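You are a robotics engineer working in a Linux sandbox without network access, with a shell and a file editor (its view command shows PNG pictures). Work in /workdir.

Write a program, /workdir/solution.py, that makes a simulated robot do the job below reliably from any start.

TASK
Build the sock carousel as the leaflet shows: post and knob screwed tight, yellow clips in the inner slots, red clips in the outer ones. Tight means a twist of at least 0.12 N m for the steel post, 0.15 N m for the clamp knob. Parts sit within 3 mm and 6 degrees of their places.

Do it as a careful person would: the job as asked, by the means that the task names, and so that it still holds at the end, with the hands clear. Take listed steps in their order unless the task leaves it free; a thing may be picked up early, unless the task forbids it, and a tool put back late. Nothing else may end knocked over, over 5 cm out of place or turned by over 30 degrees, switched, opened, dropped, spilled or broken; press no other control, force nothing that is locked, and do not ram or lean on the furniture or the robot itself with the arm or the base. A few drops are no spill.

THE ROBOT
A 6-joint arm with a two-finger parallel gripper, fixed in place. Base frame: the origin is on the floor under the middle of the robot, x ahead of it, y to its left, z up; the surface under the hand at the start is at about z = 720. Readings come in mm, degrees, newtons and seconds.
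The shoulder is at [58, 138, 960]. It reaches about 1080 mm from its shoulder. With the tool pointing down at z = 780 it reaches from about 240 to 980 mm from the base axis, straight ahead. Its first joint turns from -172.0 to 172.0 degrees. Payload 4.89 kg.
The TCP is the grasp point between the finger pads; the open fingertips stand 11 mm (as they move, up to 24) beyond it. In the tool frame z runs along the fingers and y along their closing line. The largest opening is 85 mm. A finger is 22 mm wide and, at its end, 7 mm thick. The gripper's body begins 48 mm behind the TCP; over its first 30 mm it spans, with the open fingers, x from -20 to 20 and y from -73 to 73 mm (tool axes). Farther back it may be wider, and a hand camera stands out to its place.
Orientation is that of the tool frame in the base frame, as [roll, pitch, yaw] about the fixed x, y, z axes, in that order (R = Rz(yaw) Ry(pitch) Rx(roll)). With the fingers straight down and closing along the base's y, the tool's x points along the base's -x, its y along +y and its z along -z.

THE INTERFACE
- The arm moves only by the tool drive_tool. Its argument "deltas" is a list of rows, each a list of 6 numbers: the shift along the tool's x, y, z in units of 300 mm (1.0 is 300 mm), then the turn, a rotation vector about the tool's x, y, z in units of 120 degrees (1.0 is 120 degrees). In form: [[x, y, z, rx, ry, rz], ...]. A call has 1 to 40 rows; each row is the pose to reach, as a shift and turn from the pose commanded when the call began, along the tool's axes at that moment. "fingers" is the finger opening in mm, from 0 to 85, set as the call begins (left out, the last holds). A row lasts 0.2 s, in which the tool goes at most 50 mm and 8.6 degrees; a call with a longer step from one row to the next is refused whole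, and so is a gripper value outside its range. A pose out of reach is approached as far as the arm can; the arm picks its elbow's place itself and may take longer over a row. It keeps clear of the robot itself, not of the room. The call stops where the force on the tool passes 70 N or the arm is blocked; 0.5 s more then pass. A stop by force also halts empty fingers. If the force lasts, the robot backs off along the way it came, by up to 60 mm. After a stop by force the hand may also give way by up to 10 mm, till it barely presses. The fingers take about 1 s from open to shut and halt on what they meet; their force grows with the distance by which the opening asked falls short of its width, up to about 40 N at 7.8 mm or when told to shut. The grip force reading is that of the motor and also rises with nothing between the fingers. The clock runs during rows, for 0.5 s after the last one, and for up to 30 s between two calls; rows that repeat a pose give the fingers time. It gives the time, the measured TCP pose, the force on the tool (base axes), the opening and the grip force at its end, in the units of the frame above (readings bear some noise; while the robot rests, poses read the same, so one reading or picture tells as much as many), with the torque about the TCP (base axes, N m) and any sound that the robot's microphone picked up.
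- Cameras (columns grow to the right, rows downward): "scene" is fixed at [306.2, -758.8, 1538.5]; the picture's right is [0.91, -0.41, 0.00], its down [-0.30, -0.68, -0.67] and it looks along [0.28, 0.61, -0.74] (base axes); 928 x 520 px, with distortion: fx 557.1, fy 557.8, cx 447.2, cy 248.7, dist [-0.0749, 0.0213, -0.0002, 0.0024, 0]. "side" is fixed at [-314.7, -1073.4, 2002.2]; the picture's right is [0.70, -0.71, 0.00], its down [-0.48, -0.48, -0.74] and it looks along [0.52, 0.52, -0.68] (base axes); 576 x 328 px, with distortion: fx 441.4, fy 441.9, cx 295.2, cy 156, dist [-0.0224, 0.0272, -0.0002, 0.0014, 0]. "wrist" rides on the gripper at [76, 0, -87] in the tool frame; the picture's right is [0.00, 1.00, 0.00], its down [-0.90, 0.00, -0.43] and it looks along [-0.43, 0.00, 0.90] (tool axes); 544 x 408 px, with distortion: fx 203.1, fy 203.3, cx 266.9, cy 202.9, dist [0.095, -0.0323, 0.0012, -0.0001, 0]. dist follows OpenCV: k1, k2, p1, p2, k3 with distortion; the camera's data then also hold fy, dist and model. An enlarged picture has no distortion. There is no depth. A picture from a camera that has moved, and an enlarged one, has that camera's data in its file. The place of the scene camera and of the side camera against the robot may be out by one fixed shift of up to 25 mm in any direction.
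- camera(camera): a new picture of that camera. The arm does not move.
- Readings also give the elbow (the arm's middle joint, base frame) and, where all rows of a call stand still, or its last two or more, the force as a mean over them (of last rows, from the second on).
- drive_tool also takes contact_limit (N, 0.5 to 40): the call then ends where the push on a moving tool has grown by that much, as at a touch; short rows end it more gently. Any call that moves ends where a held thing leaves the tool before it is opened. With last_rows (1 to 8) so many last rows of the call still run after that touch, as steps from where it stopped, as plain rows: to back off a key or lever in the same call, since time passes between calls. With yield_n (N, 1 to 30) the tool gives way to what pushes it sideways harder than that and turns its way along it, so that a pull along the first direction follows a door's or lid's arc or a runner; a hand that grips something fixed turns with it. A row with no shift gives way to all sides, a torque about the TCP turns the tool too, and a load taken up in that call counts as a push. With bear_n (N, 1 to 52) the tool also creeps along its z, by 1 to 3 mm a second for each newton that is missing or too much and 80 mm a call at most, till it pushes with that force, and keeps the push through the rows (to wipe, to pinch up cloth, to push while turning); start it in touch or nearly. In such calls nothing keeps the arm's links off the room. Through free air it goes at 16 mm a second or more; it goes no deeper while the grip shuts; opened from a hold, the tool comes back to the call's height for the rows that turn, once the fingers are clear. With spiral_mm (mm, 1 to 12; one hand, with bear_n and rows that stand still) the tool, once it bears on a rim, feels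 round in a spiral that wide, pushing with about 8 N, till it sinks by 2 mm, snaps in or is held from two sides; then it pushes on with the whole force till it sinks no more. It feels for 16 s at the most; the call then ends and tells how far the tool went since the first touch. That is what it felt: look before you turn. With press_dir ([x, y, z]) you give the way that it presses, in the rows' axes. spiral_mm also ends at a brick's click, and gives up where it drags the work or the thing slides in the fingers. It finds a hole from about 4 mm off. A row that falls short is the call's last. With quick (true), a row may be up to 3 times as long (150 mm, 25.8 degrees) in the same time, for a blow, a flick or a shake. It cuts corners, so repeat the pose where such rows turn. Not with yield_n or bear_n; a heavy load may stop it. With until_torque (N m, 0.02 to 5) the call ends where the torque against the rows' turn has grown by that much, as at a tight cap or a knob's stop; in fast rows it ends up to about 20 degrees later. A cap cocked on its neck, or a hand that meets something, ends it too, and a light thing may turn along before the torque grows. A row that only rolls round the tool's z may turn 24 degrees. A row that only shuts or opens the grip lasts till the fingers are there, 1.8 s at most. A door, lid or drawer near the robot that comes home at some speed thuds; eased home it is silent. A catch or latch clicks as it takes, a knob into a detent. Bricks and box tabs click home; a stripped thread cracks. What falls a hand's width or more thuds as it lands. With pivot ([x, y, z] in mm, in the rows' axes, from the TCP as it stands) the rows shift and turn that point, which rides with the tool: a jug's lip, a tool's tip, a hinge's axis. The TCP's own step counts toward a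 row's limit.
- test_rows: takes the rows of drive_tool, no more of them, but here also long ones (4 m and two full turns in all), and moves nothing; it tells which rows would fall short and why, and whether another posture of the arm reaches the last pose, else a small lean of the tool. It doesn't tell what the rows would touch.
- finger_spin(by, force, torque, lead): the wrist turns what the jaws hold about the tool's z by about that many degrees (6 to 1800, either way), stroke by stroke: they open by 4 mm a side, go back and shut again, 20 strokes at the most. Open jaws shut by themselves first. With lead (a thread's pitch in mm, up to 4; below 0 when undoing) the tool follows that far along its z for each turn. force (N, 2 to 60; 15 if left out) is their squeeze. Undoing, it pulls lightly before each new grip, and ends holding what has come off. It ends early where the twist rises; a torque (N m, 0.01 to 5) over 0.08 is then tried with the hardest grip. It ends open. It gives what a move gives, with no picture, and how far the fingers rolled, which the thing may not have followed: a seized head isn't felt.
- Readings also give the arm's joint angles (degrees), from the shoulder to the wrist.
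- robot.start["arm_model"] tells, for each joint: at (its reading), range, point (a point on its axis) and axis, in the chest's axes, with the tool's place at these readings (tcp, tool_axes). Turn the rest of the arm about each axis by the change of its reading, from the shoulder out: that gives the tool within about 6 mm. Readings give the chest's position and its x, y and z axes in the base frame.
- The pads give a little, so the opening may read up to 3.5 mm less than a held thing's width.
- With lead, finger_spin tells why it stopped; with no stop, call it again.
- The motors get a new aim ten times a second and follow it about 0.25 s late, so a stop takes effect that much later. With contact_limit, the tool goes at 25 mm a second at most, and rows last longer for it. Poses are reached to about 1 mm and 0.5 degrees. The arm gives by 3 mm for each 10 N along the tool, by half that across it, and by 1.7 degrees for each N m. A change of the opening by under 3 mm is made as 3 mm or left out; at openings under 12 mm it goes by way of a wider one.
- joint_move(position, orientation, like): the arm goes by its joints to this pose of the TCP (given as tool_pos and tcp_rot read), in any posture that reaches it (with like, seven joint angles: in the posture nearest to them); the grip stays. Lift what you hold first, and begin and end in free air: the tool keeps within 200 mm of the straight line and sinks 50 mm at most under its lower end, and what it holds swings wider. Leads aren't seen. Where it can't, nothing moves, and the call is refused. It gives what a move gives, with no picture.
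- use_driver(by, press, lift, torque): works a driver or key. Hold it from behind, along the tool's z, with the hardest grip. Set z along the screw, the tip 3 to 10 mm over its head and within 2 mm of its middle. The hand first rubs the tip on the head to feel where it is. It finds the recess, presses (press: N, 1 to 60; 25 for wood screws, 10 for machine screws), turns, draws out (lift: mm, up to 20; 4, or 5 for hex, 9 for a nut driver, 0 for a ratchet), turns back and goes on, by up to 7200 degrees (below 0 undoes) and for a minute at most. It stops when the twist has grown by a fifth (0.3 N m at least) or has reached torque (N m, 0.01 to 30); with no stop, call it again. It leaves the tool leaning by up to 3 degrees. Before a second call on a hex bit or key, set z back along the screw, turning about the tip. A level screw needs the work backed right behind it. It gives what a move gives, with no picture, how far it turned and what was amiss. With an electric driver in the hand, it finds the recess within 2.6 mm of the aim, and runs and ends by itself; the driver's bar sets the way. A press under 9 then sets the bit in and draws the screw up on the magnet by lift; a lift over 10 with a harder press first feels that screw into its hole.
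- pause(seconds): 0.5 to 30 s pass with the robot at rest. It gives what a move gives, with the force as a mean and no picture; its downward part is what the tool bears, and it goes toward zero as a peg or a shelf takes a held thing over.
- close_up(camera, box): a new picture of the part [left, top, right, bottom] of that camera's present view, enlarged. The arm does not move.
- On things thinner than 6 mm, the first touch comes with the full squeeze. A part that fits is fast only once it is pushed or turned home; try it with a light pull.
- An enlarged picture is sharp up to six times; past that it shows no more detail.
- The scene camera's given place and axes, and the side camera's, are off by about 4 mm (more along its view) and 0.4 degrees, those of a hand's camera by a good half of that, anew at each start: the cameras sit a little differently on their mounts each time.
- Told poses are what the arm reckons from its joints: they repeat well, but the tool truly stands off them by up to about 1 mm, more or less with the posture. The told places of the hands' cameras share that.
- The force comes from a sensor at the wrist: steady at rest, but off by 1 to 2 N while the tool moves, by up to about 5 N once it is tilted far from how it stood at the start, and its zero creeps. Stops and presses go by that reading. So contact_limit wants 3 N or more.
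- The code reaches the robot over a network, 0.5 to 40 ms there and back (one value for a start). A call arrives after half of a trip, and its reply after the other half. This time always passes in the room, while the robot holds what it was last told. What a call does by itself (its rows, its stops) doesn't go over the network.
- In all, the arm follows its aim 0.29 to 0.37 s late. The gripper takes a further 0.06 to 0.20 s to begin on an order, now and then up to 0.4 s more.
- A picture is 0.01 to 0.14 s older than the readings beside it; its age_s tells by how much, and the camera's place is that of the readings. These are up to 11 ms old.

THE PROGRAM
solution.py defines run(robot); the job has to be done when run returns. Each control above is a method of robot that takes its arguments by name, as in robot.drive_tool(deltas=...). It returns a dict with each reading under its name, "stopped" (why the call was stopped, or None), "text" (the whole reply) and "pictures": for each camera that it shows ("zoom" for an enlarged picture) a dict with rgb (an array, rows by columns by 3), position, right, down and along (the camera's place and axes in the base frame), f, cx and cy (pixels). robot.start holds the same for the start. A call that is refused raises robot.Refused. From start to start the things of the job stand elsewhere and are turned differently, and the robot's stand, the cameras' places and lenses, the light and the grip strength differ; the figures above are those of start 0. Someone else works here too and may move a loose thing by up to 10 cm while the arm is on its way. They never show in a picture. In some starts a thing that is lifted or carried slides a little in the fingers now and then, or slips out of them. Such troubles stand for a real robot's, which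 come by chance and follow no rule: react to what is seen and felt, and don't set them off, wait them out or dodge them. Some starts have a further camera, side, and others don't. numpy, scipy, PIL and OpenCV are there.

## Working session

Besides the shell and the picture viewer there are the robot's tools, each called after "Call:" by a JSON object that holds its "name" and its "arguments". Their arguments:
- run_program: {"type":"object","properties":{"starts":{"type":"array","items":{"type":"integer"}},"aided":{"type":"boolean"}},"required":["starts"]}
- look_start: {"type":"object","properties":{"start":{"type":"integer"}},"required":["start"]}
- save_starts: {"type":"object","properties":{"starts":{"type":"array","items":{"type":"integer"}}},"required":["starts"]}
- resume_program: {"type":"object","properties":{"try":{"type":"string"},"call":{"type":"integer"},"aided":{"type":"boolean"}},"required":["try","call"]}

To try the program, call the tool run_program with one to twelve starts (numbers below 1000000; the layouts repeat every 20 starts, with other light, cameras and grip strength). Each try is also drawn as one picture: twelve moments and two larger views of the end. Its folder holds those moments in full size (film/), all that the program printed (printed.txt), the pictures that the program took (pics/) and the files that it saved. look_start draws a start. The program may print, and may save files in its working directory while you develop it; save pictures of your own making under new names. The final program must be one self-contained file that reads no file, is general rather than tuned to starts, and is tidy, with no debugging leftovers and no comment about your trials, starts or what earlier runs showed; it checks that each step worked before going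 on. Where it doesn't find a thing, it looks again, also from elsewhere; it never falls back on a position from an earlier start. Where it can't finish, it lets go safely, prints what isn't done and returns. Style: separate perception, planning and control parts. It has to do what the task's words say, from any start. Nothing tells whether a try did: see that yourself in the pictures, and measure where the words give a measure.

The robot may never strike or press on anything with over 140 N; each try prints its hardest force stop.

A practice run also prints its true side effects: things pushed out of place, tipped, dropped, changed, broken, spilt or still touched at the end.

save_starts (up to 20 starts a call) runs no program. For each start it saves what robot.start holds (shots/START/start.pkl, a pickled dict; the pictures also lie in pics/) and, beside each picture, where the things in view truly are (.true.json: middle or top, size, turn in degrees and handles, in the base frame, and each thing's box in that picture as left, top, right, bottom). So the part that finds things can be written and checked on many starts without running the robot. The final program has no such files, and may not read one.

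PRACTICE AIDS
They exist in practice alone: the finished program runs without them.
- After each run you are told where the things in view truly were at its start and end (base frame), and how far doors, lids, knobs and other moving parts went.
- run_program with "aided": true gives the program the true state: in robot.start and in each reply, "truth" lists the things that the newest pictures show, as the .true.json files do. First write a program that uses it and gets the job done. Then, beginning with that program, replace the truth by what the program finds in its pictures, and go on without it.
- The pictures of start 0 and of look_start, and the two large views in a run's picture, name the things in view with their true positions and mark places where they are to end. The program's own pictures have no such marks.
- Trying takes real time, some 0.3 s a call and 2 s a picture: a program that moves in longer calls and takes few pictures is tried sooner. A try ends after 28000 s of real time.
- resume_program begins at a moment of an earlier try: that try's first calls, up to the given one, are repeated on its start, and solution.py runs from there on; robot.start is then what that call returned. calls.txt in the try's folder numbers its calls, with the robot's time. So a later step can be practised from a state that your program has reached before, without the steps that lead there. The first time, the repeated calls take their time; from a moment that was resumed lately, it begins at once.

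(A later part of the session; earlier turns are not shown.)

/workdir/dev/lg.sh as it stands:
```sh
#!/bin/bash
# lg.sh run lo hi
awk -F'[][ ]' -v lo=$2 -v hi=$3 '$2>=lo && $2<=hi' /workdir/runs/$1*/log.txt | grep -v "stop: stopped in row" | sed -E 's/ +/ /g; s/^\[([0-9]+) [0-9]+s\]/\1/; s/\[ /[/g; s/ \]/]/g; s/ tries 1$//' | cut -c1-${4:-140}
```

Call:
{"name": "run_program", "arguments": {"starts": [140,141,142,143,144,145,146,147,148,149,150,151]}}

```text
start 140: the program ran to its end; ended at 919 s after 459 calls; force stops 0; side effects: none; picture: runs/031_start140/film.png
truly, at the start (base frame, mm): carousel foot middle [673.0, -218.0, 738.0], turned -30.0 degrees; pocketed hub middle [440.0, -103.0, 736.0], turned -111.0 degrees; white carousel arm middle [385.0, 173.0, 726.0], turned 72.0 degrees; white carousel arm middle [480.0, 234.0, 739.0], turned -69.0 degrees; white carousel arm middle [740.0, 28.0, 726.0], turned 95.0 degrees; white carousel arm middle [615.0, 39.0, 726.0], turned 17.0 degrees; white carousel arm middle [586.0, 303.0, 730.0], turned 108.0 degrees; round hub cover middle [421.0, 18.0, 725.0], turned 33.0 degrees; yellow sock clip middle [464.0, -382.0, 764.0], turned -90.0 degrees; yellow sock clip middle [514.0, -382.0, 764.0], turned -90.0 degrees; yellow sock clip middle [564.0, -382.0, 764.0], turned -90.0 degrees; yellow sock clip middle [614.0, -381.0, 764.0], turned -90.0 degrees; yellow sock clip middle [664.0, -381.0, 764.0], turned -90.0 degrees; red sock clip middle [409.0, -457.0, 764.0], turned -91.0 degrees; red sock clip middle [459.0, -459.0, 764.0], turned -91.0 degrees; red sock clip middle [509.0, -460.0, 764.0], turned -91.0 degrees
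truly, at the end (base frame, mm): carousel foot middle [644.0, -119.0, 738.0], turned -30.0 degrees; pocketed hub middle [643.0, -118.0, 880.0], turned -123.0 degrees; white carousel arm middle [611.0, -36.0, 888.0], turned 111.0 degrees; white carousel arm middle [621.0, -204.0, 888.0], turned -105.0 degrees; white carousel arm middle [718.0, -166.0, 888.0], turned -33.0 degrees; white carousel arm middle [711.0, -62.0, 888.0], turned 40.0 degrees; white carousel arm middle [555.0, -124.0, 888.0], turned -176.0 degrees; round hub cover middle [644.0, -118.0, 911.0], turned 16.0 degrees; yellow sock clip middle [559.0, -123.0, 880.0], turned 4.0 degrees; yellow sock clip middle [715.0, -165.0, 880.0], turned -33.0 degrees; yellow sock clip middle [612.0, -39.0, 880.0], turned -69.0 degrees; yellow sock clip middle [622.0, -201.0, 880.0], turned -105.0 degrees; yellow sock clip middle [709.0, -65.0, 880.0], turned 40.0 degrees; red sock clip middle [608.0, -254.0, 880.0], turned -105.0 degrees; red sock clip middle [592.0, 13.0, 880.0], turned -69.0 degrees; red sock clip middle [751.0, -29.0, 880.0], turned 40.0 degrees
[459] The carousel is built.

start 141: the program ran to its end; ended at 1075 s after 551 calls; force stops 0; side effects: none; picture: runs/031_start141/film.png
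truly, at the start (base frame, mm): carousel foot middle [861.0, -129.0, 738.0], turned -79.0 degrees; pocketed hub middle [701.0, -94.0, 736.0], turned 54.0 degrees; white carousel arm middle [628.0, 335.0, 730.0], turned 80.0 degrees; white carousel arm middle [674.0, 175.0, 743.0], turned -118.0 degrees; white carousel arm middle [797.0, 21.0, 726.0], turned -177.0 degrees; white carousel arm middle [770.0, 186.0, 742.0], turned -108.0 degrees; white carousel arm middle [1021.0, 114.0, 726.0], turned -156.0 degrees; round hub cover middle [607.0, -309.0, 725.0], turned 54.0 degrees; yellow sock clip middle [691.0, -274.0, 764.0], turned -98.0 degrees; yellow sock clip middle [741.0, -281.0, 764.0], turned -98.0 degrees; yellow sock clip middle [790.0, -288.0, 764.0], turned -98.0 degrees; yellow sock clip middle [840.0, -295.0, 764.0], turned -98.0 degrees; yellow sock clip middle [889.0, -302.0, 764.0], turned -98.0 degrees; red sock clip middle [598.0, -429.0, 764.0], turned -81.0 degrees; red sock clip middle [647.0, -422.0, 764.0], turned -81.0 degrees; red sock clip middle [697.0, -414.0, 764.0], turned -81.0 degrees
truly, at the end (base frame, mm): carousel foot middle [628.0, 2.0, 738.0], turned -81.0 degrees; pocketed hub middle [629.0, 2.0, 880.0], turned 22.0 degrees; white carousel arm middle [697.0, 58.0, 888.0], turned 40.0 degrees; white carousel arm middle [703.0, -46.0, 888.0], turned -32.0 degrees; white carousel arm middle [540.0, -4.0, 888.0], turned -176.0 degrees; white carousel arm middle [607.0, -84.0, 888.0], turned -104.0 degrees; white carousel arm middle [596.0, 84.0, 888.0], turned 112.0 degrees; round hub cover middle [629.0, 1.0, 911.0], turned 84.0 degrees; yellow sock clip middle [700.0, -43.0, 880.0], turned -33.0 degrees; yellow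 sock clip middle [544.0, -4.0, 880.0], turned 4.0 degrees; yellow sock clip middle [694.0, 56.0, 880.0], turned 40.0 degrees; yellow sock clip middle [597.0, 81.0, 880.0], turned -68.0 degrees; yellow sock clip middle [608.0, -81.0, 880.0], turned -105.0 degrees; red sock clip middle [576.0, 133.0, 880.0], turned -68.0 degrees; red sock clip middle [488.0, -8.0, 880.0], turned 4.0 degrees; red sock clip middle [747.0, -73.0, 880.0], turned -30.0 degrees
[67] Trying again, since the post has left the fingers.
[302] Trying again, since the hub is not where it was.
[551] The carousel is built.

start 142: the program ran to its end; ended at 970 s after 489 calls; force stops 0; side effects: none; picture: runs/031_start142/film.png
truly, at the start (base frame, mm): carousel foot middle [623.0, -214.0, 738.0], turned 88.0 degrees; pocketed hub middle [472.0, -125.0, 736.0], turned -127.0 degrees; white carousel arm middle [431.0, 194.0, 753.0], turned -47.0 degrees; white carousel arm middle [829.0, 114.0, 726.0], turned 117.0 degrees; white carousel arm middle [723.0, -45.0, 726.0], turned -104.0 degrees; white carousel arm middle [594.0, 240.0, 736.0], turned 120.0 degrees; white carousel arm middle [597.0, -33.0, 726.0], turned -42.0 degrees; round hub cover middle [791.0, -244.0, 725.0], turned -123.0 degrees; yellow sock clip middle [433.0, -337.0, 764.0], turned -102.0 degrees; yellow sock clip middle [482.0, -347.0, 764.0], turned -102.0 degrees; yellow sock clip middle [531.0, -357.0, 764.0], turned -102.0 degrees; yellow sock clip middle [580.0, -367.0, 764.0], turned -102.0 degrees; yellow sock clip middle [629.0, -378.0, 764.0], turned -102.0 degrees; red sock clip middle [504.0, -450.0, 764.0], turned -92.0 degrees; red sock clip middle [553.0, -452.0, 764.0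], turned -92.0 degrees; red sock clip middle [603.0, -454.0, 764.0], turned -92.0 degrees
truly, at the end (base frame, mm): carousel foot middle [638.0, -142.0, 738.0], turned 92.0 degrees; pocketed hub middle [638.0, -142.0, 880.0], turned -120.0 degrees; white carousel arm middle [550.0, -152.0, 888.0], turned -173.0 degrees; white carousel arm middle [620.0, -228.0, 888.0], turned -102.0 degrees; white carousel arm middle [715.0, -185.0, 888.0], turned -30.0 degrees; white carousel arm middle [602.0, -61.0, 888.0], turned 114.0 degrees; white carousel arm middle [703.0, -82.0, 888.0], turned 42.0 degrees; round hub cover middle [638.0, -141.0, 911.0], turned -128.0 degrees; yellow sock clip middle [554.0, -151.0, 880.0], turned 7.0 degrees; yellow sock clip middle [712.0, -183.0, 880.0], turned -32.0 degrees; yellow sock clip middle [621.0, -225.0, 880.0], turned -104.0 degrees; yellow sock clip middle [602.0, -64.0, 880.0], turned 114.0 degrees; yellow sock clip middle [701.0, -84.0, 880.0], turned -140.0 degrees; red sock clip middle [609.0, -279.0, 880.0], turned -102.0 degrees; red sock clip middle [580.0, -14.0, 880.0], turned -65.0 degrees; red sock clip middle [760.0, -210.0, 880.0], turned -30.0 degrees
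[372] Trying again, since no yellow clip can be picked up.
[489] The carousel is built.

start 143: the program ran to its end; ended at 847 s after 431 calls; force stops 0; side effects: none; picture: runs/031_start143/film.png
truly, at the start (base frame, mm): carousel foot middle [680.0, -99.0, 738.0], turned -117.0 degrees; pocketed hub middle [590.0, 61.0, 736.0], turned -150.0 degrees; white carousel arm middle [462.0, 203.0, 726.0], turned 76.0 degrees; white carousel arm middle [566.0, 314.0, 742.0], turned 102.0 degrees; white carousel arm middle [680.0, 328.0, 735.0], turned 77.0 degrees; white carousel arm middle [761.0, 113.0, 726.0], turned 167.0 degrees; white carousel arm middle [759.0, 317.0, 736.0], turned 118.0 degrees; round hub cover middle [695.0, -247.0, 725.0], turned -11.0 degrees; yellow sock clip middle [544.0, -321.0, 764.0], turned -92.0 degrees; yellow sock clip middle [594.0, -323.0, 764.0], turned -92.0 degrees; yellow sock clip middle [644.0, -325.0, 764.0], turned -92.0 degrees; yellow sock clip middle [694.0, -326.0, 764.0], turned -92.0 degrees; yellow sock clip middle [744.0, -328.0, 764.0], turned -92.0 degrees; red sock clip middle [595.0, -412.0, 764.0], turned -89.0 degrees; red sock clip middle [645.0, -412.0, 764.0], turned -89.0 degrees; red sock clip middle [695.0, -411.0, 764.0], turned -89.0 degrees
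truly, at the end (base frame, mm): carousel foot middle [682.0, -97.0, 738.0], turned -119.0 degrees; pocketed hub middle [682.0, -97.0, 880.0], turned 175.0 degrees; white carousel arm middle [763.0, -132.0, 888.0], turned -23.0 degrees; white carousel arm middle [741.0, -31.0, 888.0], turned 48.0 degrees; white carousel arm middle [674.0, -185.0, 888.0], turned -95.0 degrees; white carousel arm middle [596.0, -116.0, 888.0], turned -167.0 degrees; white carousel arm middle [637.0, -21.0, 888.0], turned 121.0 degrees; round hub cover middle [682.0, -97.0, 911.0], turned 21.0 degrees; yellow sock clip middle [674.0, -183.0, 880.0], turned -95.0 degrees; yellow sock clip middle [739.0, -34.0, 880.0], turned 49.0 degrees; yellow sock clip middle [639.0, -24.0, 880.0], turned 120.0 degrees; yellow sock clip middle [761.0, -131.0, 880.0], turned 157.0 degrees; yellow sock clip middle [599.0, -116.0, 880.0], turned 12.0 degrees; red sock clip middle [775.0, 7.0, 880.0], turned 49.0 degrees; red sock clip middle [545.0, -128.0, 880.0], turned 13.0 degrees; red sock clip middle [811.0, -153.0, 880.0], turned -23.0 degrees
[431] The carousel is built.

start 144: the program ran to its end; ended at 799 s after 413 calls; force stops 0; side effects: none; picture: runs/031_start144/film.png
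truly, at the start (base frame, mm): carousel foot middle [758.0, -163.0, 738.0], turned 66.0 degrees; pocketed hub middle [577.0, 103.0, 736.0], turned 80.0 degrees; white carousel arm middle [563.0, 9.0, 726.0], turned 2.0 degrees; white carousel arm middle [741.0, 6.0, 726.0], turned -10.0 degrees; white carousel arm middle [764.0, 279.0, 742.0], turned -82.0 degrees; white carousel arm middle [539.0, 274.0, 741.0], turned 69.0 degrees; white carousel arm middle [870.0, 127.0, 726.0], turned 85.0 degrees; round hub cover middle [608.0, -209.0, 725.0], turned -11.0 degrees; yellow sock clip middle [571.0, -335.0, 764.0], turned -88.0 degrees; yellow sock clip middle [621.0, -333.0, 764.0], turned -88.0 degrees; yellow sock clip middle [671.0, -331.0, 764.0], turned -88.0 degrees; yellow sock clip middle [721.0, -329.0, 764.0], turned -88.0 degrees; yellow sock clip middle [771.0, -327.0, 764.0], turned -88.0 degrees; red sock clip middle [569.0, -400.0, 764.0], turned -91.0 degrees; red sock clip middle [619.0, -401.0, 764.0], turned -91.0 degrees; red sock clip middle [669.0, -402.0, 764.0], turned -91.0 degrees
truly, at the end (base frame, mm): carousel foot middle [702.0, -121.0, 738.0], turned 62.0 degrees; pocketed hub middle [702.0, -121.0, 880.0], turned 22.0 degrees; white carousel arm middle [769.0, -64.0, 888.0], turned 40.0 degrees; white carousel arm middle [777.0, -168.0, 888.0], turned -32.0 degrees; white carousel arm middle [614.0, -127.0, 888.0], turned -176.0 degrees; white carousel arm middle [668.0, -39.0, 888.0], turned 112.0 degrees; white carousel arm middle [681.0, -207.0, 888.0], turned -104.0 degrees; round hub cover middle [702.0, -121.0, 911.0], turned 15.0 degrees; yellow sock clip middle [682.0, -203.0, 880.0], turned -104.0 degrees; yellow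 sock clip middle [767.0, -67.0, 880.0], turned 41.0 degrees; yellow sock clip middle [775.0, -166.0, 880.0], turned 147.0 degrees; yellow sock clip middle [617.0, -127.0, 880.0], turned 4.0 degrees; yellow sock clip middle [670.0, -42.0, 880.0], turned -68.0 degrees; red sock clip middle [668.0, -257.0, 880.0], turned -104.0 degrees; red sock clip middle [649.0, 9.0, 880.0], turned -68.0 degrees; red sock clip middle [821.0, -195.0, 880.0], turned -32.0 degrees
[413] The carousel is built.

start 145: the program ran to its end; ended at 907 s after 445 calls; force stops 0; side effects: none; picture: runs/031_start145/film.png
truly, at the start (base frame, mm): carousel foot middle [907.0, -211.0, 738.0], turned 127.0 degrees; pocketed hub middle [725.0, -2.0, 736.0], turned -96.0 degrees; white carousel arm middle [677.0, 151.0, 742.0], turned -80.0 degrees; white carousel arm middle [730.0, 160.0, 742.0], turned -80.0 degrees; white carousel arm middle [934.0, -21.0, 726.0], turned -162.0 degrees; white carousel arm middle [823.0, 209.0, 741.0], turned -96.0 degrees; white carousel arm middle [989.0, 218.0, 726.0], turned 47.0 degrees; round hub cover middle [986.0, -359.0, 725.0], turned -174.0 degrees; yellow sock clip middle [592.0, -356.0, 764.0], turned -94.0 degrees; yellow sock clip middle [642.0, -360.0, 764.0], turned -94.0 degrees; yellow sock clip middle [692.0, -364.0, 764.0], turned -94.0 degrees; yellow sock clip middle [742.0, -368.0, 764.0], turned -94.0 degrees; yellow sock clip middle [792.0, -372.0, 764.0], turned -94.0 degrees; red sock clip middle [594.0, -459.0, 764.0], turned -86.0 degrees; red sock clip middle [644.0, -456.0, 764.0], turned -86.0 degrees; red sock clip middle [694.0, -453.0, 764.0], turned -86.0 degrees
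truly, at the end (base frame, mm): carousel foot middle [778.0, -119.0, 738.0], turned 122.0 degrees; pocketed hub middle [777.0, -118.0, 880.0], turned -113.0 degrees; white carousel arm middle [836.0, -51.0, 888.0], turned 49.0 degrees; white carousel arm middle [769.0, -206.0, 888.0], turned -96.0 degrees; white carousel arm middle [859.0, -153.0, 888.0], turned -24.0 degrees; white carousel arm middle [732.0, -42.0, 888.0], turned 121.0 degrees; white carousel arm middle [691.0, -138.0, 888.0], turned -167.0 degrees; round hub cover middle [778.0, -119.0, 911.0], turned 158.0 degrees; yellow sock clip middle [856.0, -152.0, 880.0], turned -24.0 degrees; yellow sock clip middle [769.0, -203.0, 880.0], turned -96.0 degrees; yellow sock clip middle [834.0, -54.0, 880.0], turned 49.0 degrees; yellow sock clip middle [694.0, -137.0, 880.0], turned -167.0 degrees; yellow sock clip middle [734.0, -46.0, 880.0], turned 121.0 degrees; red sock clip middle [906.0, -174.0, 880.0], turned -23.0 degrees; red sock clip middle [870.0, -12.0, 880.0], turned 49.0 degrees; red sock clip middle [764.0, -258.0, 880.0], turned -96.0 degrees
[38] Trying again, since the fingers did not get hold of the foot.
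[445] The carousel is built.

start 146: the program ran to its end; ended at 836 s after 444 calls; force stops 0; side effects: none; picture: runs/031_start146/film.png
truly, at the start (base frame, mm): carousel foot middle [888.0, -176.0, 738.0], turned -21.0 degrees; pocketed hub middle [770.0, -330.0, 736.0], turned -174.0 degrees; white carousel arm middle [589.0, 108.0, 740.0], turned 66.0 degrees; white carousel arm middle [675.0, 191.0, 741.0], turned -103.0 degrees; white carousel arm middle [771.0, 224.0, 740.0], turned -76.0 degrees; white carousel arm middle [923.0, 27.0, 726.0], turned 102.0 degrees; white carousel arm middle [891.0, 195.0, 726.0], turned -67.0 degrees; round hub cover middle [618.0, -97.0, 725.0], turned 73.0 degrees; yellow sock clip middle [644.0, -433.0, 764.0], turned -90.0 degrees; yellow sock clip middle [694.0, -432.0, 764.0], turned -90.0 degrees; yellow sock clip middle [744.0, -432.0, 764.0], turned -90.0 degrees; yellow sock clip middle [794.0, -431.0, 764.0], turned -90.0 degrees; yellow sock clip middle [844.0, -431.0, 764.0], turned -90.0 degrees; red sock clip middle [593.0, -504.0, 764.0], turned -90.0 degrees; red sock clip middle [643.0, -504.0, 764.0], turned -90.0 degrees; red sock clip middle [693.0, -505.0, 764.0], turned -90.0 degrees
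truly, at the end (base frame, mm): carousel foot middle [750.0, -180.0, 738.0], turned -16.0 degrees; pocketed hub middle [749.0, -180.0, 880.0], turned 171.0 degrees; white carousel arm middle [812.0, -118.0, 888.0], turned 45.0 degrees; white carousel arm middle [735.0, -267.0, 888.0], turned -99.0 degrees; white carousel arm middle [709.0, -101.0, 888.0], turned 117.0 degrees; white carousel arm middle [828.0, -220.0, 888.0], turned -27.0 degrees; white carousel arm middle [662.0, -194.0, 888.0], turned -171.0 degrees; round hub cover middle [750.0, -180.0, 911.0], turned 80.0 degrees; yellow sock clip middle [736.0, -265.0, 880.0], turned -99.0 degrees; yellow sock clip middle [810.0, -120.0, 880.0], turned -136.0 degrees; yellow sock clip middle [665.0, -193.0, 880.0], turned -171.0 degrees; yellow sock clip middle [711.0, -105.0, 880.0], turned -63.0 degrees; yellow sock clip middle [825.0, -219.0, 880.0], turned -25.0 degrees; red sock clip middle [873.0, -244.0, 880.0], turned -27.0 degrees; red sock clip middle [728.0, -318.0, 880.0], turned -99.0 degrees; red sock clip middle [848.0, -82.0, 880.0], turned 45.0 degrees
[444] The carousel is built.

start 147: the program ran to its end; ended at 925 s after 467 calls; force stops 0; side effects: none; picture: runs/031_start147/film.png
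truly, at the start (base frame, mm): carousel foot middle [691.0, -170.0, 738.0], turned 81.0 degrees; pocketed hub middle [711.0, -30.0, 736.0], turned 159.0 degrees; white carousel arm middle [589.0, 35.0, 738.0], turned -93.0 degrees; white carousel arm middle [468.0, 114.0, 742.0], turned -87.0 degrees; white carousel arm middle [389.0, 58.0, 736.0], turned 126.0 degrees; white carousel arm middle [510.0, -84.0, 726.0], turned -68.0 degrees; white carousel arm middle [771.0, 201.0, 726.0], turned -53.0 degrees; round hub cover middle [685.0, -375.0, 725.0], turned -11.0 degrees; yellow sock clip middle [398.0, -351.0, 764.0], turned -90.0 degrees; yellow sock clip middle [448.0, -351.0, 764.0], turned -90.0 degrees; yellow sock clip middle [498.0, -352.0, 764.0], turned -90.0 degrees; yellow sock clip middle [548.0, -352.0, 764.0], turned -90.0 degrees; yellow sock clip middle [598.0, -352.0, 764.0], turned -90.0 degrees; red sock clip middle [516.0, -460.0, 764.0], turned -87.0 degrees; red sock clip middle [566.0, -457.0, 764.0], turned -87.0 degrees; red sock clip middle [616.0, -455.0, 764.0], turned -87.0 degrees
truly, at the end (base frame, mm): carousel foot middle [691.0, -170.0, 738.0], turned 81.0 degrees; pocketed hub middle [691.0, -170.0, 880.0], turned 174.0 degrees; white carousel arm middle [750.0, -104.0, 888.0], turned 48.0 degrees; white carousel arm middle [681.0, -258.0, 888.0], turned -96.0 degrees; white carousel arm middle [604.0, -188.0, 888.0], turned -168.0 degrees; white carousel arm middle [772.0, -206.0, 888.0], turned -24.0 degrees; white carousel arm middle [646.0, -94.0, 888.0], turned 121.0 degrees; round hub cover middle [692.0, -171.0, 911.0], turned 10.0 degrees; yellow sock clip middle [747.0, -107.0, 880.0], turned 48.0 degrees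; yellow sock clip middle [681.0, -254.0, 880.0], turned -96.0 degrees; yellow sock clip middle [608.0, -188.0, 880.0], turned 12.0 degrees; yellow sock clip middle [769.0, -204.0, 880.0], turned -25.0 degrees; yellow sock clip middle [648.0, -96.0, 880.0], turned -59.0 degrees; red sock clip middle [785.0, -65.0, 880.0], turned 48.0 degrees; red sock clip middle [675.0, -309.0, 880.0], turned -96.0 degrees; red sock clip middle [553.0, -199.0, 880.0], turned 12.0 degrees
[126] Trying again, since the arm has left the fingers.
[467] The carousel is built.

start 148: the program ran to its end; ended at 783 s after 399 calls; force stops 0; side effects: none; picture: runs/031_start148/film.png
truly, at the start (base frame, mm): carousel foot middle [704.0, -154.0, 738.0], turned 71.0 degrees; pocketed hub middle [652.0, 21.0, 736.0], turned 56.0 degrees; white carousel arm middle [565.0, 271.0, 743.0], turned 112.0 degrees; white carousel arm middle [451.0, 188.0, 726.0], turned -97.0 degrees; white carousel arm middle [671.0, 257.0, 737.0], turned -101.0 degrees; white carousel arm middle [786.0, 49.0, 726.0], turned -29.0 degrees; white carousel arm middle [837.0, 230.0, 726.0], turned -78.0 degrees; round hub cover middle [533.0, 9.0, 725.0], turned 90.0 degrees; yellow sock clip middle [443.0, -325.0, 764.0], turned -88.0 degrees; yellow sock clip middle [493.0, -324.0, 764.0], turned -88.0 degrees; yellow sock clip middle [543.0, -322.0, 764.0], turned -88.0 degrees; yellow sock clip middle [593.0, -321.0, 764.0], turned -88.0 degrees; yellow sock clip middle [643.0, -319.0, 764.0], turned -88.0 degrees; red sock clip middle [533.0, -409.0, 764.0], turned -84.0 degrees; red sock clip middle [583.0, -404.0, 764.0], turned -84.0 degrees; red sock clip middle [633.0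, -399.0, 764.0], turned -84.0 degrees
truly, at the end (base frame, mm): carousel foot middle [704.0, -154.0, 738.0], turned 71.0 degrees; pocketed hub middle [704.0, -154.0, 880.0], turned 27.0 degrees; white carousel arm middle [616.0, -168.0, 888.0], turned -171.0 degrees; white carousel arm middle [664.0, -75.0, 888.0], turned 117.0 degrees; white carousel arm middle [767.0, -92.0, 888.0], turned 44.0 degrees; white carousel arm middle [782.0, -195.0, 888.0], turned -28.0 degrees; white carousel arm middle [689.0, -242.0, 888.0], turned -99.0 degrees; round hub cover middle [704.0, -155.0, 911.0], turned 77.0 degrees; yellow sock clip middle [666.0, -79.0, 880.0], turned -63.0 degrees; yellow sock clip middle [620.0, -167.0, 880.0], turned 12.0 degrees; yellow sock clip middle [779.0, -194.0, 880.0], turned -28.0 degrees; yellow sock clip middle [765.0, -95.0, 880.0], turned -135.0 degrees; yellow sock clip middle [690.0, -239.0, 880.0], turned -99.0 degrees; red sock clip middle [681.0, -292.0, 880.0], turned -99.0 degrees; red sock clip middle [804.0, -57.0, 880.0], turned 44.0 degrees; red sock clip middle [828.0, -219.0, 880.0], turned -27.0 degrees
[399] The carousel is built.

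start 149: the program ran to its end; ended at 881 s after 455 calls; force stops 0; side effects: none; picture: runs/031_start149/film.png
truly, at the start (base frame, mm): carousel foot middle [764.0, -247.0, 738.0], turned 43.0 degrees; pocketed hub middle [577.0, -113.0, 736.0], turned 65.0 degrees; white carousel arm middle [771.0, -32.0, 726.0], turned 15.0 degrees; white carousel arm middle [580.0, -7.0, 726.0], turned 159.0 degrees; white carousel arm middle [894.0, 2.0, 726.0], turned -91.0 degrees; white carousel arm middle [592.0, 284.0, 726.0], turned -72.0 degrees; white carousel arm middle [832.0, 204.0, 738.0], turned 179.0 degrees; round hub cover middle [546.0, -402.0, 725.0], turned 92.0 degrees; yellow sock clip middle [624.0, -410.0, 764.0], turned -97.0 degrees; yellow sock clip middle [674.0, -416.0, 764.0], turned -97.0 degrees; yellow sock clip middle [723.0, -422.0, 764.0], turned -97.0 degrees; yellow sock clip middle [773.0, -428.0, 764.0], turned -97.0 degrees; yellow sock clip middle [823.0, -434.0, 764.0], turned -97.0 degrees; red sock clip middle [576.0, -512.0, 764.0], turned -91.0 degrees; red sock clip middle [626.0, -513.0, 764.0], turned -91.0 degrees; red sock clip middle [676.0, -513.0, 764.0], turned -91.0 degrees
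truly, at the end (base frame, mm): carousel foot middle [751.0, -166.0, 738.0], turned 43.0 degrees; pocketed hub middle [751.0, -165.0, 880.0], turned 102.0 degrees; white carousel arm middle [831.0, -202.0, 888.0], turned -24.0 degrees; white carousel arm middle [707.0, -89.0, 888.0], turned 120.0 degrees; white carousel arm middle [740.0, -253.0, 888.0], turned -97.0 degrees; white carousel arm middle [810.0, -100.0, 888.0], turned 48.0 degrees; white carousel arm middle [664.0, -183.0, 888.0], turned -169.0 degrees; round hub cover middle [752.0, -166.0, 911.0], turned 111.0 degrees; yellow sock clip middle [740.0, -251.0, 880.0], turned -97.0 degrees; yellow sock clip middle [709.0, -92.0, 880.0], turned -60.0 degrees; yellow sock clip middle [667.0, -182.0, 880.0], turned -169.0 degrees; yellow sock clip middle [809.0, -102.0, 880.0], turned 48.0 degrees; yellow sock clip middle [829.0, -201.0, 880.0], turned -24.0 degrees; red sock clip middle [879.0, -223.0, 880.0], turned -24.0 degrees; red sock clip middle [733.0, -304.0, 880.0], turned -97.0 degrees; red sock clip middle [846.0, -62.0, 880.0], turned 48.0 degrees
[182] Trying again, since the arm has left the fingers.
[455] The carousel is built.

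start 150: the program ran to its end; ended at 778 s after 418 calls; force stops 0; side effects: none; picture: runs/031_start150/film.png
truly, at the start (base frame, mm): carousel foot middle [750.0, -122.0, 738.0], turned 117.0 degrees; pocketed hub middle [587.0, -103.0, 736.0], turned 145.0 degrees; white carousel arm middle [509.0, 376.0, 726.0], turned -80.0 degrees; white carousel arm middle [630.0, 291.0, 736.0], turned 116.0 degrees; white carousel arm middle [794.0, 79.0, 726.0], turned -27.0 degrees; white carousel arm middle [584.0, 57.0, 726.0], turned 162.0 degrees; white carousel arm middle [881.0, 171.0, 726.0], turned -167.0 degrees; round hub cover middle [433.0, -215.0, 725.0], turned 136.0 degrees; yellow sock clip middle [457.0, -321.0, 764.0], turned -88.0 degrees; yellow sock clip middle [507.0, -319.0, 764.0], turned -88.0 degrees; yellow sock clip middle [557.0, -318.0, 764.0], turned -88.0 degrees; yellow sock clip middle [607.0, -316.0, 764.0], turned -88.0 degrees; yellow sock clip middle [657.0, -314.0, 764.0], turned -88.0 degrees; red sock clip middle [498.0, -385.0, 764.0], turned -89.0 degrees; red sock clip middle [548.0, -384.0, 764.0], turned -89.0 degrees; red sock clip middle [598.0, -383.0, 764.0], turned -89.0 degrees
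truly, at the end (base frame, mm): carousel foot middle [720.0, -90.0, 738.0], turned 117.0 degrees; pocketed hub middle [720.0, -90.0, 880.0], turned 179.0 degrees; white carousel arm middle [718.0, -178.0, 888.0], turned -91.0 degrees; white carousel arm middle [774.0, -20.0, 888.0], turned 53.0 degrees; white carousel arm middle [804.0, -119.0, 888.0], turned -19.0 degrees; white carousel arm middle [670.0, -17.0, 888.0], turned 125.0 degrees; white carousel arm middle [635.0, -115.0, 888.0], turned -163.0 degrees; round hub cover middle [721.0, -90.0, 911.0], turned 157.0 degrees; yellow sock clip middle [718.0, -174.0, 880.0], turned -91.0 degrees; yellow sock clip middle [771.0, -22.0, 880.0], turned 53.0 degrees; yellow sock clip middle [673.0, -20.0, 880.0], turned -55.0 degrees; yellow sock clip middle [639.0, -115.0, 880.0], turned 17.0 degrees; yellow sock clip middle [801.0, -118.0, 880.0], turned -19.0 degrees; red sock clip middle [851.0, -136.0, 880.0], turned -19.0 degrees; red sock clip middle [805.0, 21.0, 880.0], turned 53.0 degrees; red sock clip middle [717.0, -230.0, 880.0], turned -91.0 degrees
[418] The carousel is built.

start 151: the program ran to its end; ended at 837 s after 418 calls; force stops 0; side effects: none; picture: runs/031_start151/film.png
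truly, at the start (base frame, mm): carousel foot middle [889.0, -157.0, 738.0], turned -94.0 degrees; pocketed hub middle [612.0, -161.0, 736.0], turned 58.0 degrees; white carousel arm middle [616.0, 129.0, 740.0], turned 51.0 degrees; white carousel arm middle [729.0, 134.0, 742.0], turned -99.0 degrees; white carousel arm middle [963.0, 95.0, 729.0], turned -13.0 degrees; white carousel arm middle [733.0, -224.0, 726.0], turned 130.0 degrees; white carousel arm middle [660.0, -35.0, 726.0], turned 169.0 degrees; round hub cover middle [850.0, -311.0, 725.0], turned -165.0 degrees; yellow sock clip middle [670.0, -404.0, 764.0], turned -93.0 degrees; yellow sock clip middle [720.0, -407.0, 764.0], turned -93.0 degrees; yellow sock clip middle [770.0, -409.0, 764.0], turned -93.0 degrees; yellow sock clip middle [820.0, -411.0, 764.0], turned -93.0 degrees; yellow sock clip middle [870.0, -413.0, 764.0], turned -93.0 degrees; red sock clip middle [583.0, -486.0, 764.0], turned -89.0 degrees; red sock clip middle [633.0, -485.0, 764.0], turned -89.0 degrees; red sock clip middle [683.0, -485.0, 764.0], turned -89.0 degrees
truly, at the end (base frame, mm): carousel foot middle [688.0, -119.0, 738.0], turned -96.0 degrees; pocketed hub middle [688.0, -120.0, 880.0], turned 36.0 degrees; white carousel arm middle [687.0, -208.0, 888.0], turned -90.0 degrees; white carousel arm middle [603.0, -146.0, 888.0], turned -162.0 degrees; white carousel arm middle [740.0, -48.0, 888.0], turned 54.0 degrees; white carousel arm middle [772.0, -147.0, 888.0], turned -18.0 degrees; white carousel arm middle [636.0, -47.0, 888.0], turned 126.0 degrees; round hub cover middle [688.0, -120.0, 911.0], turned -159.0 degrees; yellow sock clip middle [768.0, -146.0, 880.0], turned -18.0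 degrees; yellow sock clip middle [639.0, -50.0, 880.0], turned -54.0 degrees; yellow sock clip middle [606.0, -146.0, 880.0], turned 17.0 degrees; yellow sock clip middle [688.0, -205.0, 880.0], turned -90.0 degrees; yellow sock clip middle [738.0, -51.0, 880.0], turned 54.0 degrees; red sock clip middle [771.0, -7.0, 880.0], turned 54.0 degrees; red sock clip middle [554.0, -162.0, 880.0], turned 18.0 degrees; red sock clip middle [821.0, -164.0, 880.0], turned -18.0 degrees
[418] The carousel is built.
```

```bash
cd /workdir; dev/lg.sh 031_start141 60 135 150 | grep -v "move err" | head -40; echo ...; dev/lg.sh 031_start141 280 335 150| head -40; echo; dev/lg.sh 031_start142 330 400 150 | grep -v "held\|fitted\|move err"| head -40; echo; dev/lg.sh 031_start145 30 70 150
```

```text
61 loose post's top sup 0.95 n148 shift [-0.9 0.4 0.8] turn [-0.1 -0.1 -0.]
63 GRIPFORCE 29.0
65 held post sup 0.88 n142 shift [0. 0.9 -0.] turn [-0. 0. -0.]
67 Trying again, since the post has left the fingers.
91 stock True {'hub': 1, 'arm': 5, 'cover': 1, 'yellow clip': 5, 'red clip': 5, 'knob': 1, 'post': 1} 9.8s level 718.7
91 new post [899.5 -130. 730.9] yaw 25.2 tilt 89.4
91 route post [899.5 -130. 730.9] yaw 25.2 tilt 89.4 None 0.2s
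93 loose lying post's bright stripe sup 0.72 n242 shift [-1.2 -0.1 0.6] turn [-0.3 -0.2 0.6] tries 2
95 anyhow lying post's bright stripe sup 0.76 n484 shift [0. 0.1 -0.1] turn [0.2 -2.3 0.2] tries 6
95 route post [897.6 -130.4 730.2] yaw 26.0 tilt 88.2 None 0.2s
95 CARRY [796.46 -164.95 719.57] -> [630. 0. 718.67] over 32 foot
97 fitted foot sup 0.98 n170 shift [-0.3 -0.6 0.2] turn [0. -0. 0.]
107 carried to [630.79 0.93 719.57]
107 route post [897.6 -130.4 730.2] yaw 26.0 tilt 88.2 cost 22.8 at [0. 21. 100.] lean 3/90 j6 -139/0 open 36 0.2s
109 loose lying post's bright stripe sup 0.76 n162 shift [-0.9 1.1 0.2] turn [-0.1 -0. -0.6] tries 2
111 anyhow lying post's bright stripe sup 0.77 n314 shift [-0.3 0.3 0.3] turn [2.6 1.9 0.2] tries 6
114 GRIPFORCE 28.2
116 held post sup 0.89 n169 shift [2.1 -1.6 -3.] turn [-1.1 -0.7 -0.]
116 WAIT none, lean 89
118 held post sup 0.84 n170 shift [1. 1.8 -0.6] turn [0.2 -0.4 0.]
122 route post [920. -211. 728.5] yaw -119.7 tilt 90.2 cost 11.6 at [0. 18. 111.] lean 30/60 j6 8/11 open 36 0.1s
124 loose lying post's bright stripe sup 0.66 n141 shift [2.8 -1.2 0.7] turn [-0.1 -0.3 1.2] tries 2
126 anyhow lying post's bright stripe sup 0.73 n312 shift [-3.8 -1.6 2.6] turn [1.7 -1.2 -1.8] tries 6
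129 GRIPFORCE 29.1
131 held post sup 0.79 n211 shift [-0.8 1.4 -2.] turn [1.5 -0.4 0.7] tries 37
131 WAIT shifted [30.53 -45.75 15.] lean 60
133 held post sup 0.89 n211 shift [0.7 -0.4 -0.1] turn [0.3 0.1 -0.2]
133 fitted foot sup 0.94 n46 shift [-0.9 0.9 -0.3] turn [-0. -0. 0.]
...
280 move err [0.03 0.21 26.62] F [0.5 0.3 -0.8] gap 24.0
282 move err [0.28 -0.49 27.14] F [0.2 0.6 0.2] gap 24.0
284 move err [0.19 -0.4 24.89] F [0.8 -0.6 -1.5] gap 24.0
286 move err [-0.07 -0.15 26.81] F [0.5 0.6 -0.5] gap 24.0
288 move err [0.54 -0.54 26.52] F [0.6 0.2 0.4] gap 24.0
290 move err [0.12 -0.39 26.77] F [0.2 0.5 -0.3] gap 24.0
292 move err [0.28 -0.65 26.13] F [0.5 0.1 0.2] gap 24.0
294 move err [0.18 -0.44 25.55] F [0.4 0.1 -0.5] gap 24.0
296 move err [-0.81 -0.15 12.98] F [-0.3 0. -1.9] gap 24.0
298 move err [-0.42 0.49 12.1] F [-0.4 0.6 0.] gap 24.0
300 WAIT shifted [36.45 17.22 5.] lean 9
302 held arm sup 0.95 n260 shift [0.3 -0. -0.2] turn [-1.8 -1.6 -1.1]
302 UNSEEN hub sup 0.16 n47 shift [-0.3 -0.3 0.] turn [0.2 -0.1 1.7] tries 7
302 Trying again, since the hub is not where it was.
326 find_turn True -19.8
326 stock True {'cover': 1, 'yellow clip': 5, 'red clip': 5, 'knob': 1} 7.1s level 718.7
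326 WAIT shifted [39.99 5.09 5.] lean 7
328 held arm sup 0.96 n265 shift [-0.2 -0. -2.7] turn [0.4 0.1 0.8]
328 fitted hub sup 0.92 n61 shift [-0.3 -1.1 -0.] turn [0.7 -0.2 0.]
330 move err [0.26 -1.03 26.81] F [0. 1. 0.] gap 24.0
332 move err [-0.16 -0.35 27.35] F [0.5 0.6 -0.6] gap 24.0
334 move err [-0.42 -0.8 1.57] F [0.6 0.9 0.5] gap 24.0

336 STEP fit the yellow clip
336 route yellow clip [581.1 -368. 790.2] yaw 79.0 tilt 0.0 None 0.0s
336 route yellow clip [482.8 -347.6 790.] yaw -104.1 tilt 0.0 cost 2.0 at [0. 0. 30.] lean 0/2 j6 51/2 open 32 0.4s
338 loose yellow clip sup 0.91 n119 shift [0.3 0.1 0.4] turn [-0.1 -0. 2.2]
349 STEP fit the yellow clip
349 route yellow clip [581.1 -368. 790.2] yaw 79.0 tilt 0.0 None 0.0s
349 route yellow clip [433.9 -337.4 790.] yaw 77.2 tilt 0.0 cost 1.8 at [-4. 0. 30.] lean 10/10 j6 41/-36 open 32 0.2s
351 loose yellow clip sup 0.93 n107 shift [0.2 0.3 -0.5] turn [0.3 -0.2 1.]
362 STEP fit the yellow clip
362 route yellow clip [581.1 -368. 790.2] yaw 79.0 tilt 0.0 None 0.0s
362 route yellow clip [581.1 -368. 790.2] yaw 79.0 tilt 0.0 None 0.0s
362 CARRY [624.7 -214.78 721.92] -> [645. -120. 720.] over 0 cover
372 find_turn True 2.8
372 carried to [623.98 -213.43 721.92]
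372 route yellow clip [581.1 -368. 790.2] yaw 79.0 tilt 0.0 None 0.0s
372 route yellow clip [581.1 -368. 790.2] yaw 79.0 tilt 0.0 None 0.7s
372 Trying again, since no yellow clip can be picked up.
396 find_turn True 0.4
396 stock True {'yellow clip': 1, 'red clip': 5} 6.9s level 720.0
396 route yellow clip [581. -367.8 790.4] yaw 78.4 tilt 0.1 None 0.0s
396 route yellow clip [581. -367.8 790.4] yaw 78.4 tilt 0.1 None 0.0s
396 CARRY [623.98 -213.43 721.92] -> [645. -120. 720.] over 0 cover

32 stock True {'post': 1, 'hub': 1, 'arm': 5, 'cover': 1, 'knob': 1, 'yellow clip': 5, 'red clip': 5} 15.4s level 718.9
32 STEP fit the post
32 CARRY [904.79 -208.44 721.05] -> [780. -120. 718.85] over 0 foot
34 fitted foot sup 0.89 n171 shift [2.7 -0.8 -1.6] turn [0. 0.1 0.]
35 move err [-0.21 0.08 -0.53] F [-1.1 0.1 0.4] gap 22.1
38 Trying again, since the fingers did not get hold of the foot.
62 stock True {'post': 1, 'hub': 1, 'arm': 5, 'cover': 1, 'knob': 1, 'yellow clip': 5, 'red clip': 5} 6.4s level 718.9
62 CARRY [841.14 -147.57 721.05] -> [780. -120. 718.85] over 0 foot
64 fitted foot sup 0.98 n168 shift [-0.3 -0.1 -1.6] turn [0. 0. 0.]
65 move err [-0.32 0.36 -0.12] F [-0.6 0.2 0.5] gap 21.6
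68 move err [-0.28 -0.16 4.6] F [-0.3 0.4 -15.8] gap 7.6
69 move err [0.4 0.3 10.2] F [-0.9 0.2 -13.6] gap 7.6
```

View /workdir/runs/031_start141/film.png

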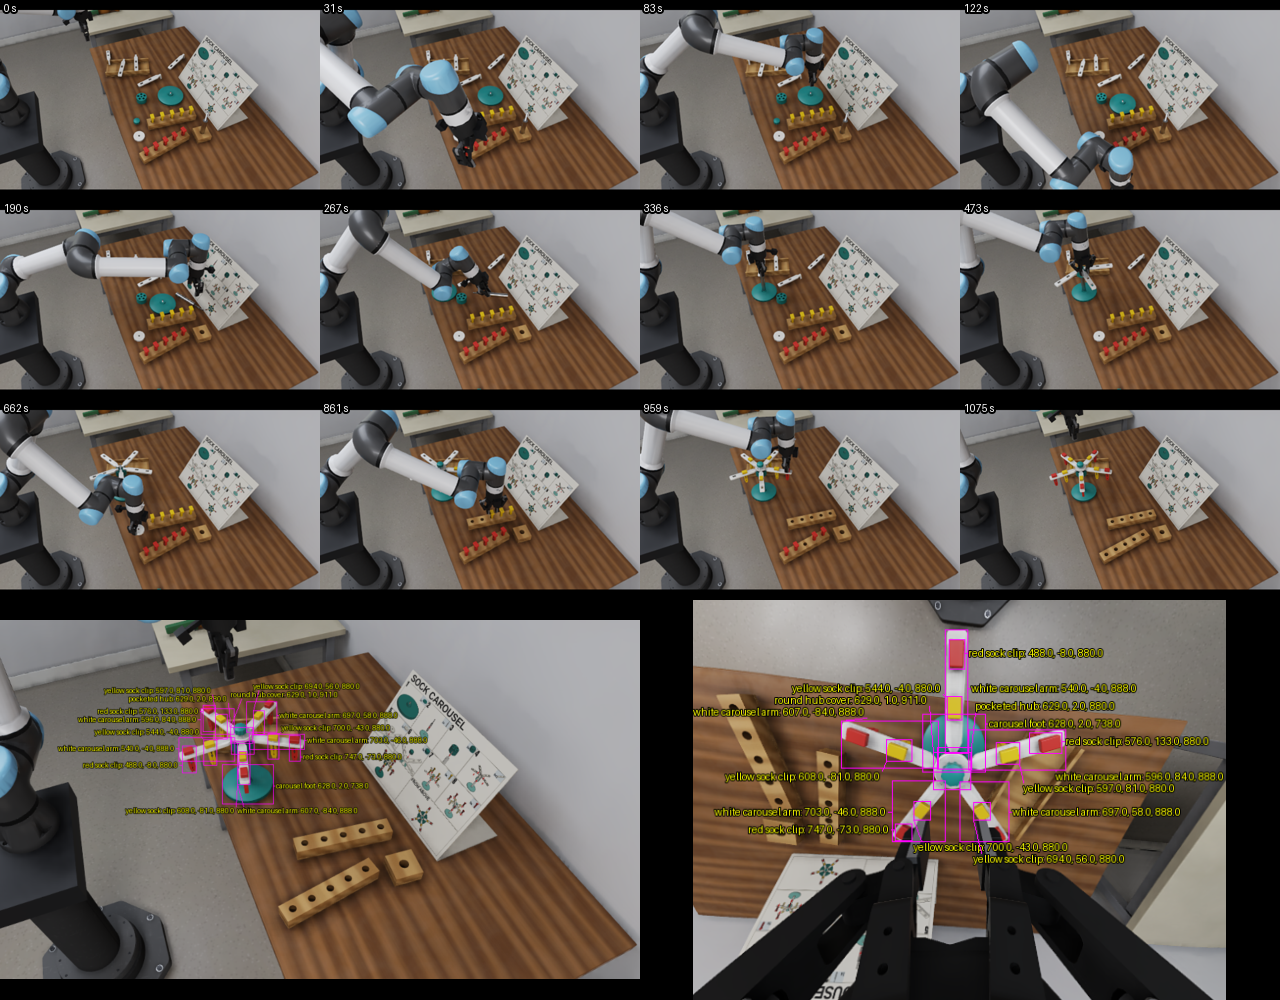

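```bash
cd /workdir && dev/lg.sh 031_start141 262 300 150| head -30; echo; dev/lg.sh 031_start142 362 420 150 | head -40; echo; for d in runs/031_start*; do echo -n "$(basename $d) GF $(grep GRIPF $d/log.txt | head -1 | awk '{print $NF}') taps: "; awk '/STEP fit the arm/{if(s)printf "%d ",n; s=1;n=0} /STEP fit the cover/{if(s)printf "%d ",n; s=0} s&&/move err/&&/gap (2[34]|9|10)\./{n++}' $d/log.txt; echo " spirals $(grep -c SPIRAL $d/log.txt)"; done
```

```text
262 fitted arm sup 0.99 n331 shift [-0. 0.5 1.7] turn [-0.3 0.1 -0.]
262 STEP fit the arm
262 route arm [1077.9 141.5 760.5] yaw -156.0 tilt 8.2 cost 8.0 at [37. 0. 11.] lean 23/14 j6 155/-138 open 38 0.0s
264 loose arm sup 0.96 n308 shift [5.7 1.2 -6.6] turn [1.1 -2.6 0.1]
266 anyhow arm sup 0.96 n551 shift [-0.2 0.2 -0.8] turn [0.4 0.9 0.2] tries 17
266 route arm [1082.5 142.4 755.7] yaw -155.9 tilt 10.5 cost 9.1 at [73. 0. 11.] lean 20/9 j6 153/-137 open 38 0.1s
268 loose arm sup 0.96 n309 shift [-0.3 0.3 0.4] turn [0.5 -0.5 0.]
270 anyhow arm sup 0.96 n1160 shift [-0. -0. -0.5] turn [-0.4 0.5 0.] tries 17
272 move err [-0.54 0.22 -0.43] F [0.6 -0.4 -0.2] gap 38.7
275 held arm sup 0.98 n239 shift [0.2 0.8 -0.9] turn [-0.3 -0.1 0.3]
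275 WAIT shifted [37.68 14.32 5.] lean 9
278 held arm sup 0.95 n261 shift [-0.3 1.1 0.5] turn [0.1 0.2 0.1]
278 fitted hub sup 0.94 n53 shift [0.6 0.4 -0.2] turn [0.2 0.1 0.]
280 move err [0.03 0.21 26.62] F [0.5 0.3 -0.8] gap 24.0
282 move err [0.28 -0.49 27.14] F [0.2 0.6 0.2] gap 24.0
284 move err [0.19 -0.4 24.89] F [0.8 -0.6 -1.5] gap 24.0
286 move err [-0.07 -0.15 26.81] F [0.5 0.6 -0.5] gap 24.0
288 move err [0.54 -0.54 26.52] F [0.6 0.2 0.4] gap 24.0
290 move err [0.12 -0.39 26.77] F [0.2 0.5 -0.3] gap 24.0
292 move err [0.28 -0.65 26.13] F [0.5 0.1 0.2] gap 24.0
294 move err [0.18 -0.44 25.55] F [0.4 0.1 -0.5] gap 24.0
296 move err [-0.81 -0.15 12.98] F [-0.3 0. -1.9] gap 24.0
298 move err [-0.42 0.49 12.1] F [-0.4 0.6 0.] gap 24.0
300 WAIT shifted [36.45 17.22 5.] lean 9

362 fitted yellow clip sup 0.84 n104 shift [-0.5 0. -0.7] turn [0.1 -0.2 0.1]
362 STEP fit the yellow clip
362 route yellow clip [581.1 -368. 790.2] yaw 79.0 tilt 0.0 None 0.0s
362 route yellow clip [581.1 -368. 790.2] yaw 79.0 tilt 0.0 None 0.0s
362 CARRY [624.7 -214.78 721.92] -> [645. -120. 720.] over 0 cover
364 fitted knob sup 0.81 n196 shift [-0.3 0. 1.] turn [-0. -0. 15.6]
365 move err [-0.45 -0.34 0.77] F [-0.1 0. 0.9] gap 69.8
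372 find_turn True 2.8
372 carried to [623.98 -213.43 721.92]
372 route yellow clip [581.1 -368. 790.2] yaw 79.0 tilt 0.0 None 0.0s
372 route yellow clip [581.1 -368. 790.2] yaw 79.0 tilt 0.0 None 0.7s
372 Trying again, since no yellow clip can be picked up.
396 find_turn True 0.4
396 stock True {'yellow clip': 1, 'red clip': 5} 6.9s level 720.0
396 route yellow clip [581. -367.8 790.4] yaw 78.4 tilt 0.1 None 0.0s
396 route yellow clip [581. -367.8 790.4] yaw 78.4 tilt 0.1 None 0.0s
396 CARRY [623.98 -213.43 721.92] -> [645. -120. 720.] over 0 cover
398 fitted knob sup 0.82 n192 shift [-0.5 -0.3 1.1] turn [-0. 0. 15.]
399 move err [-0.68 -0.45 0.37] F [0. 0.4 0.5] gap 70.6
402 move err [-4.1 -23.29 6.4] F [-0.6 -0.8 1.1] gap 33.5
407 find_turn True 2.4
407 carried to [639.95 -141.72 721.92]
407 route yellow clip [581. -367.8 790.4] yaw 78.4 tilt 0.1 cost 1.8 at [0. 0. 30.] lean 0/1 j6 -126/44 open 32 0.1s
409 loose yellow clip sup 0.96 n120 shift [-0.2 -0.1 0.4] turn [0.1 -0.2 -0.2]
410 move err [0.46 0.22 -0.05] F [0.1 -0.4 0.6] gap 31.7
413 held yellow clip sup 0.93 n117 shift [-0.2 -0.3 0.2] turn [0.5 0.8 -0.]
415 held yellow clip sup 0.95 n77 shift [1.2 -1.8 -0.] turn [-0.1 -0.3 -0.1]
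415 fitted arm sup 0.99 n272 shift [-2.4 0.3 -0.1] turn [-0. -0. -0.3]
417 move err [0.09 1.03 1.93] F [-0.6 0.2 4.2] gap 18.0
420 fitted yellow clip sup 0.97 n102 shift [0.8 -0.2 -0.6] turn [1. -0.1 0.]
420 STEP fit the red clip
420 route red clip [604.7 -454.8 790.1] yaw 88.0 tilt 0.1 cost 1.0 at [0. 0. 26.] lean 0/1 j6 41/2 open 32 0.3s

031_start140 GF 37.9 taps: 2 1 1 1 3  spirals 0
031_start141 GF 29.0 taps: 2 1 2 1 13  spirals 0
031_start142 GF 28.6 taps: 1 1 1 2 1  spirals 0
031_start143 GF 42.0 taps: 3 1 1 1 1  spirals 0
031_start144 GF 40.2 taps: 1 1 1 1 1  spirals 0
031_start145 GF 39.8 taps: 1 1 1 1 1  spirals 1
031_start146 GF 22.1 taps: 1 1 1 1 1  spirals 0
031_start147 GF 20.9 taps: 2 2 1 1 1  spirals 0
031_start148 GF 33.0 taps: 1 2 1 1 1  spirals 0
031_start149 GF 24.9 taps: 1 1 2 2 1  spirals 0
031_start150 GF 38.7 taps: 2 1 2 1 1  spirals 0
031_start151 GF 40.5 taps: 1 1 2 1 1  spirals 0
```

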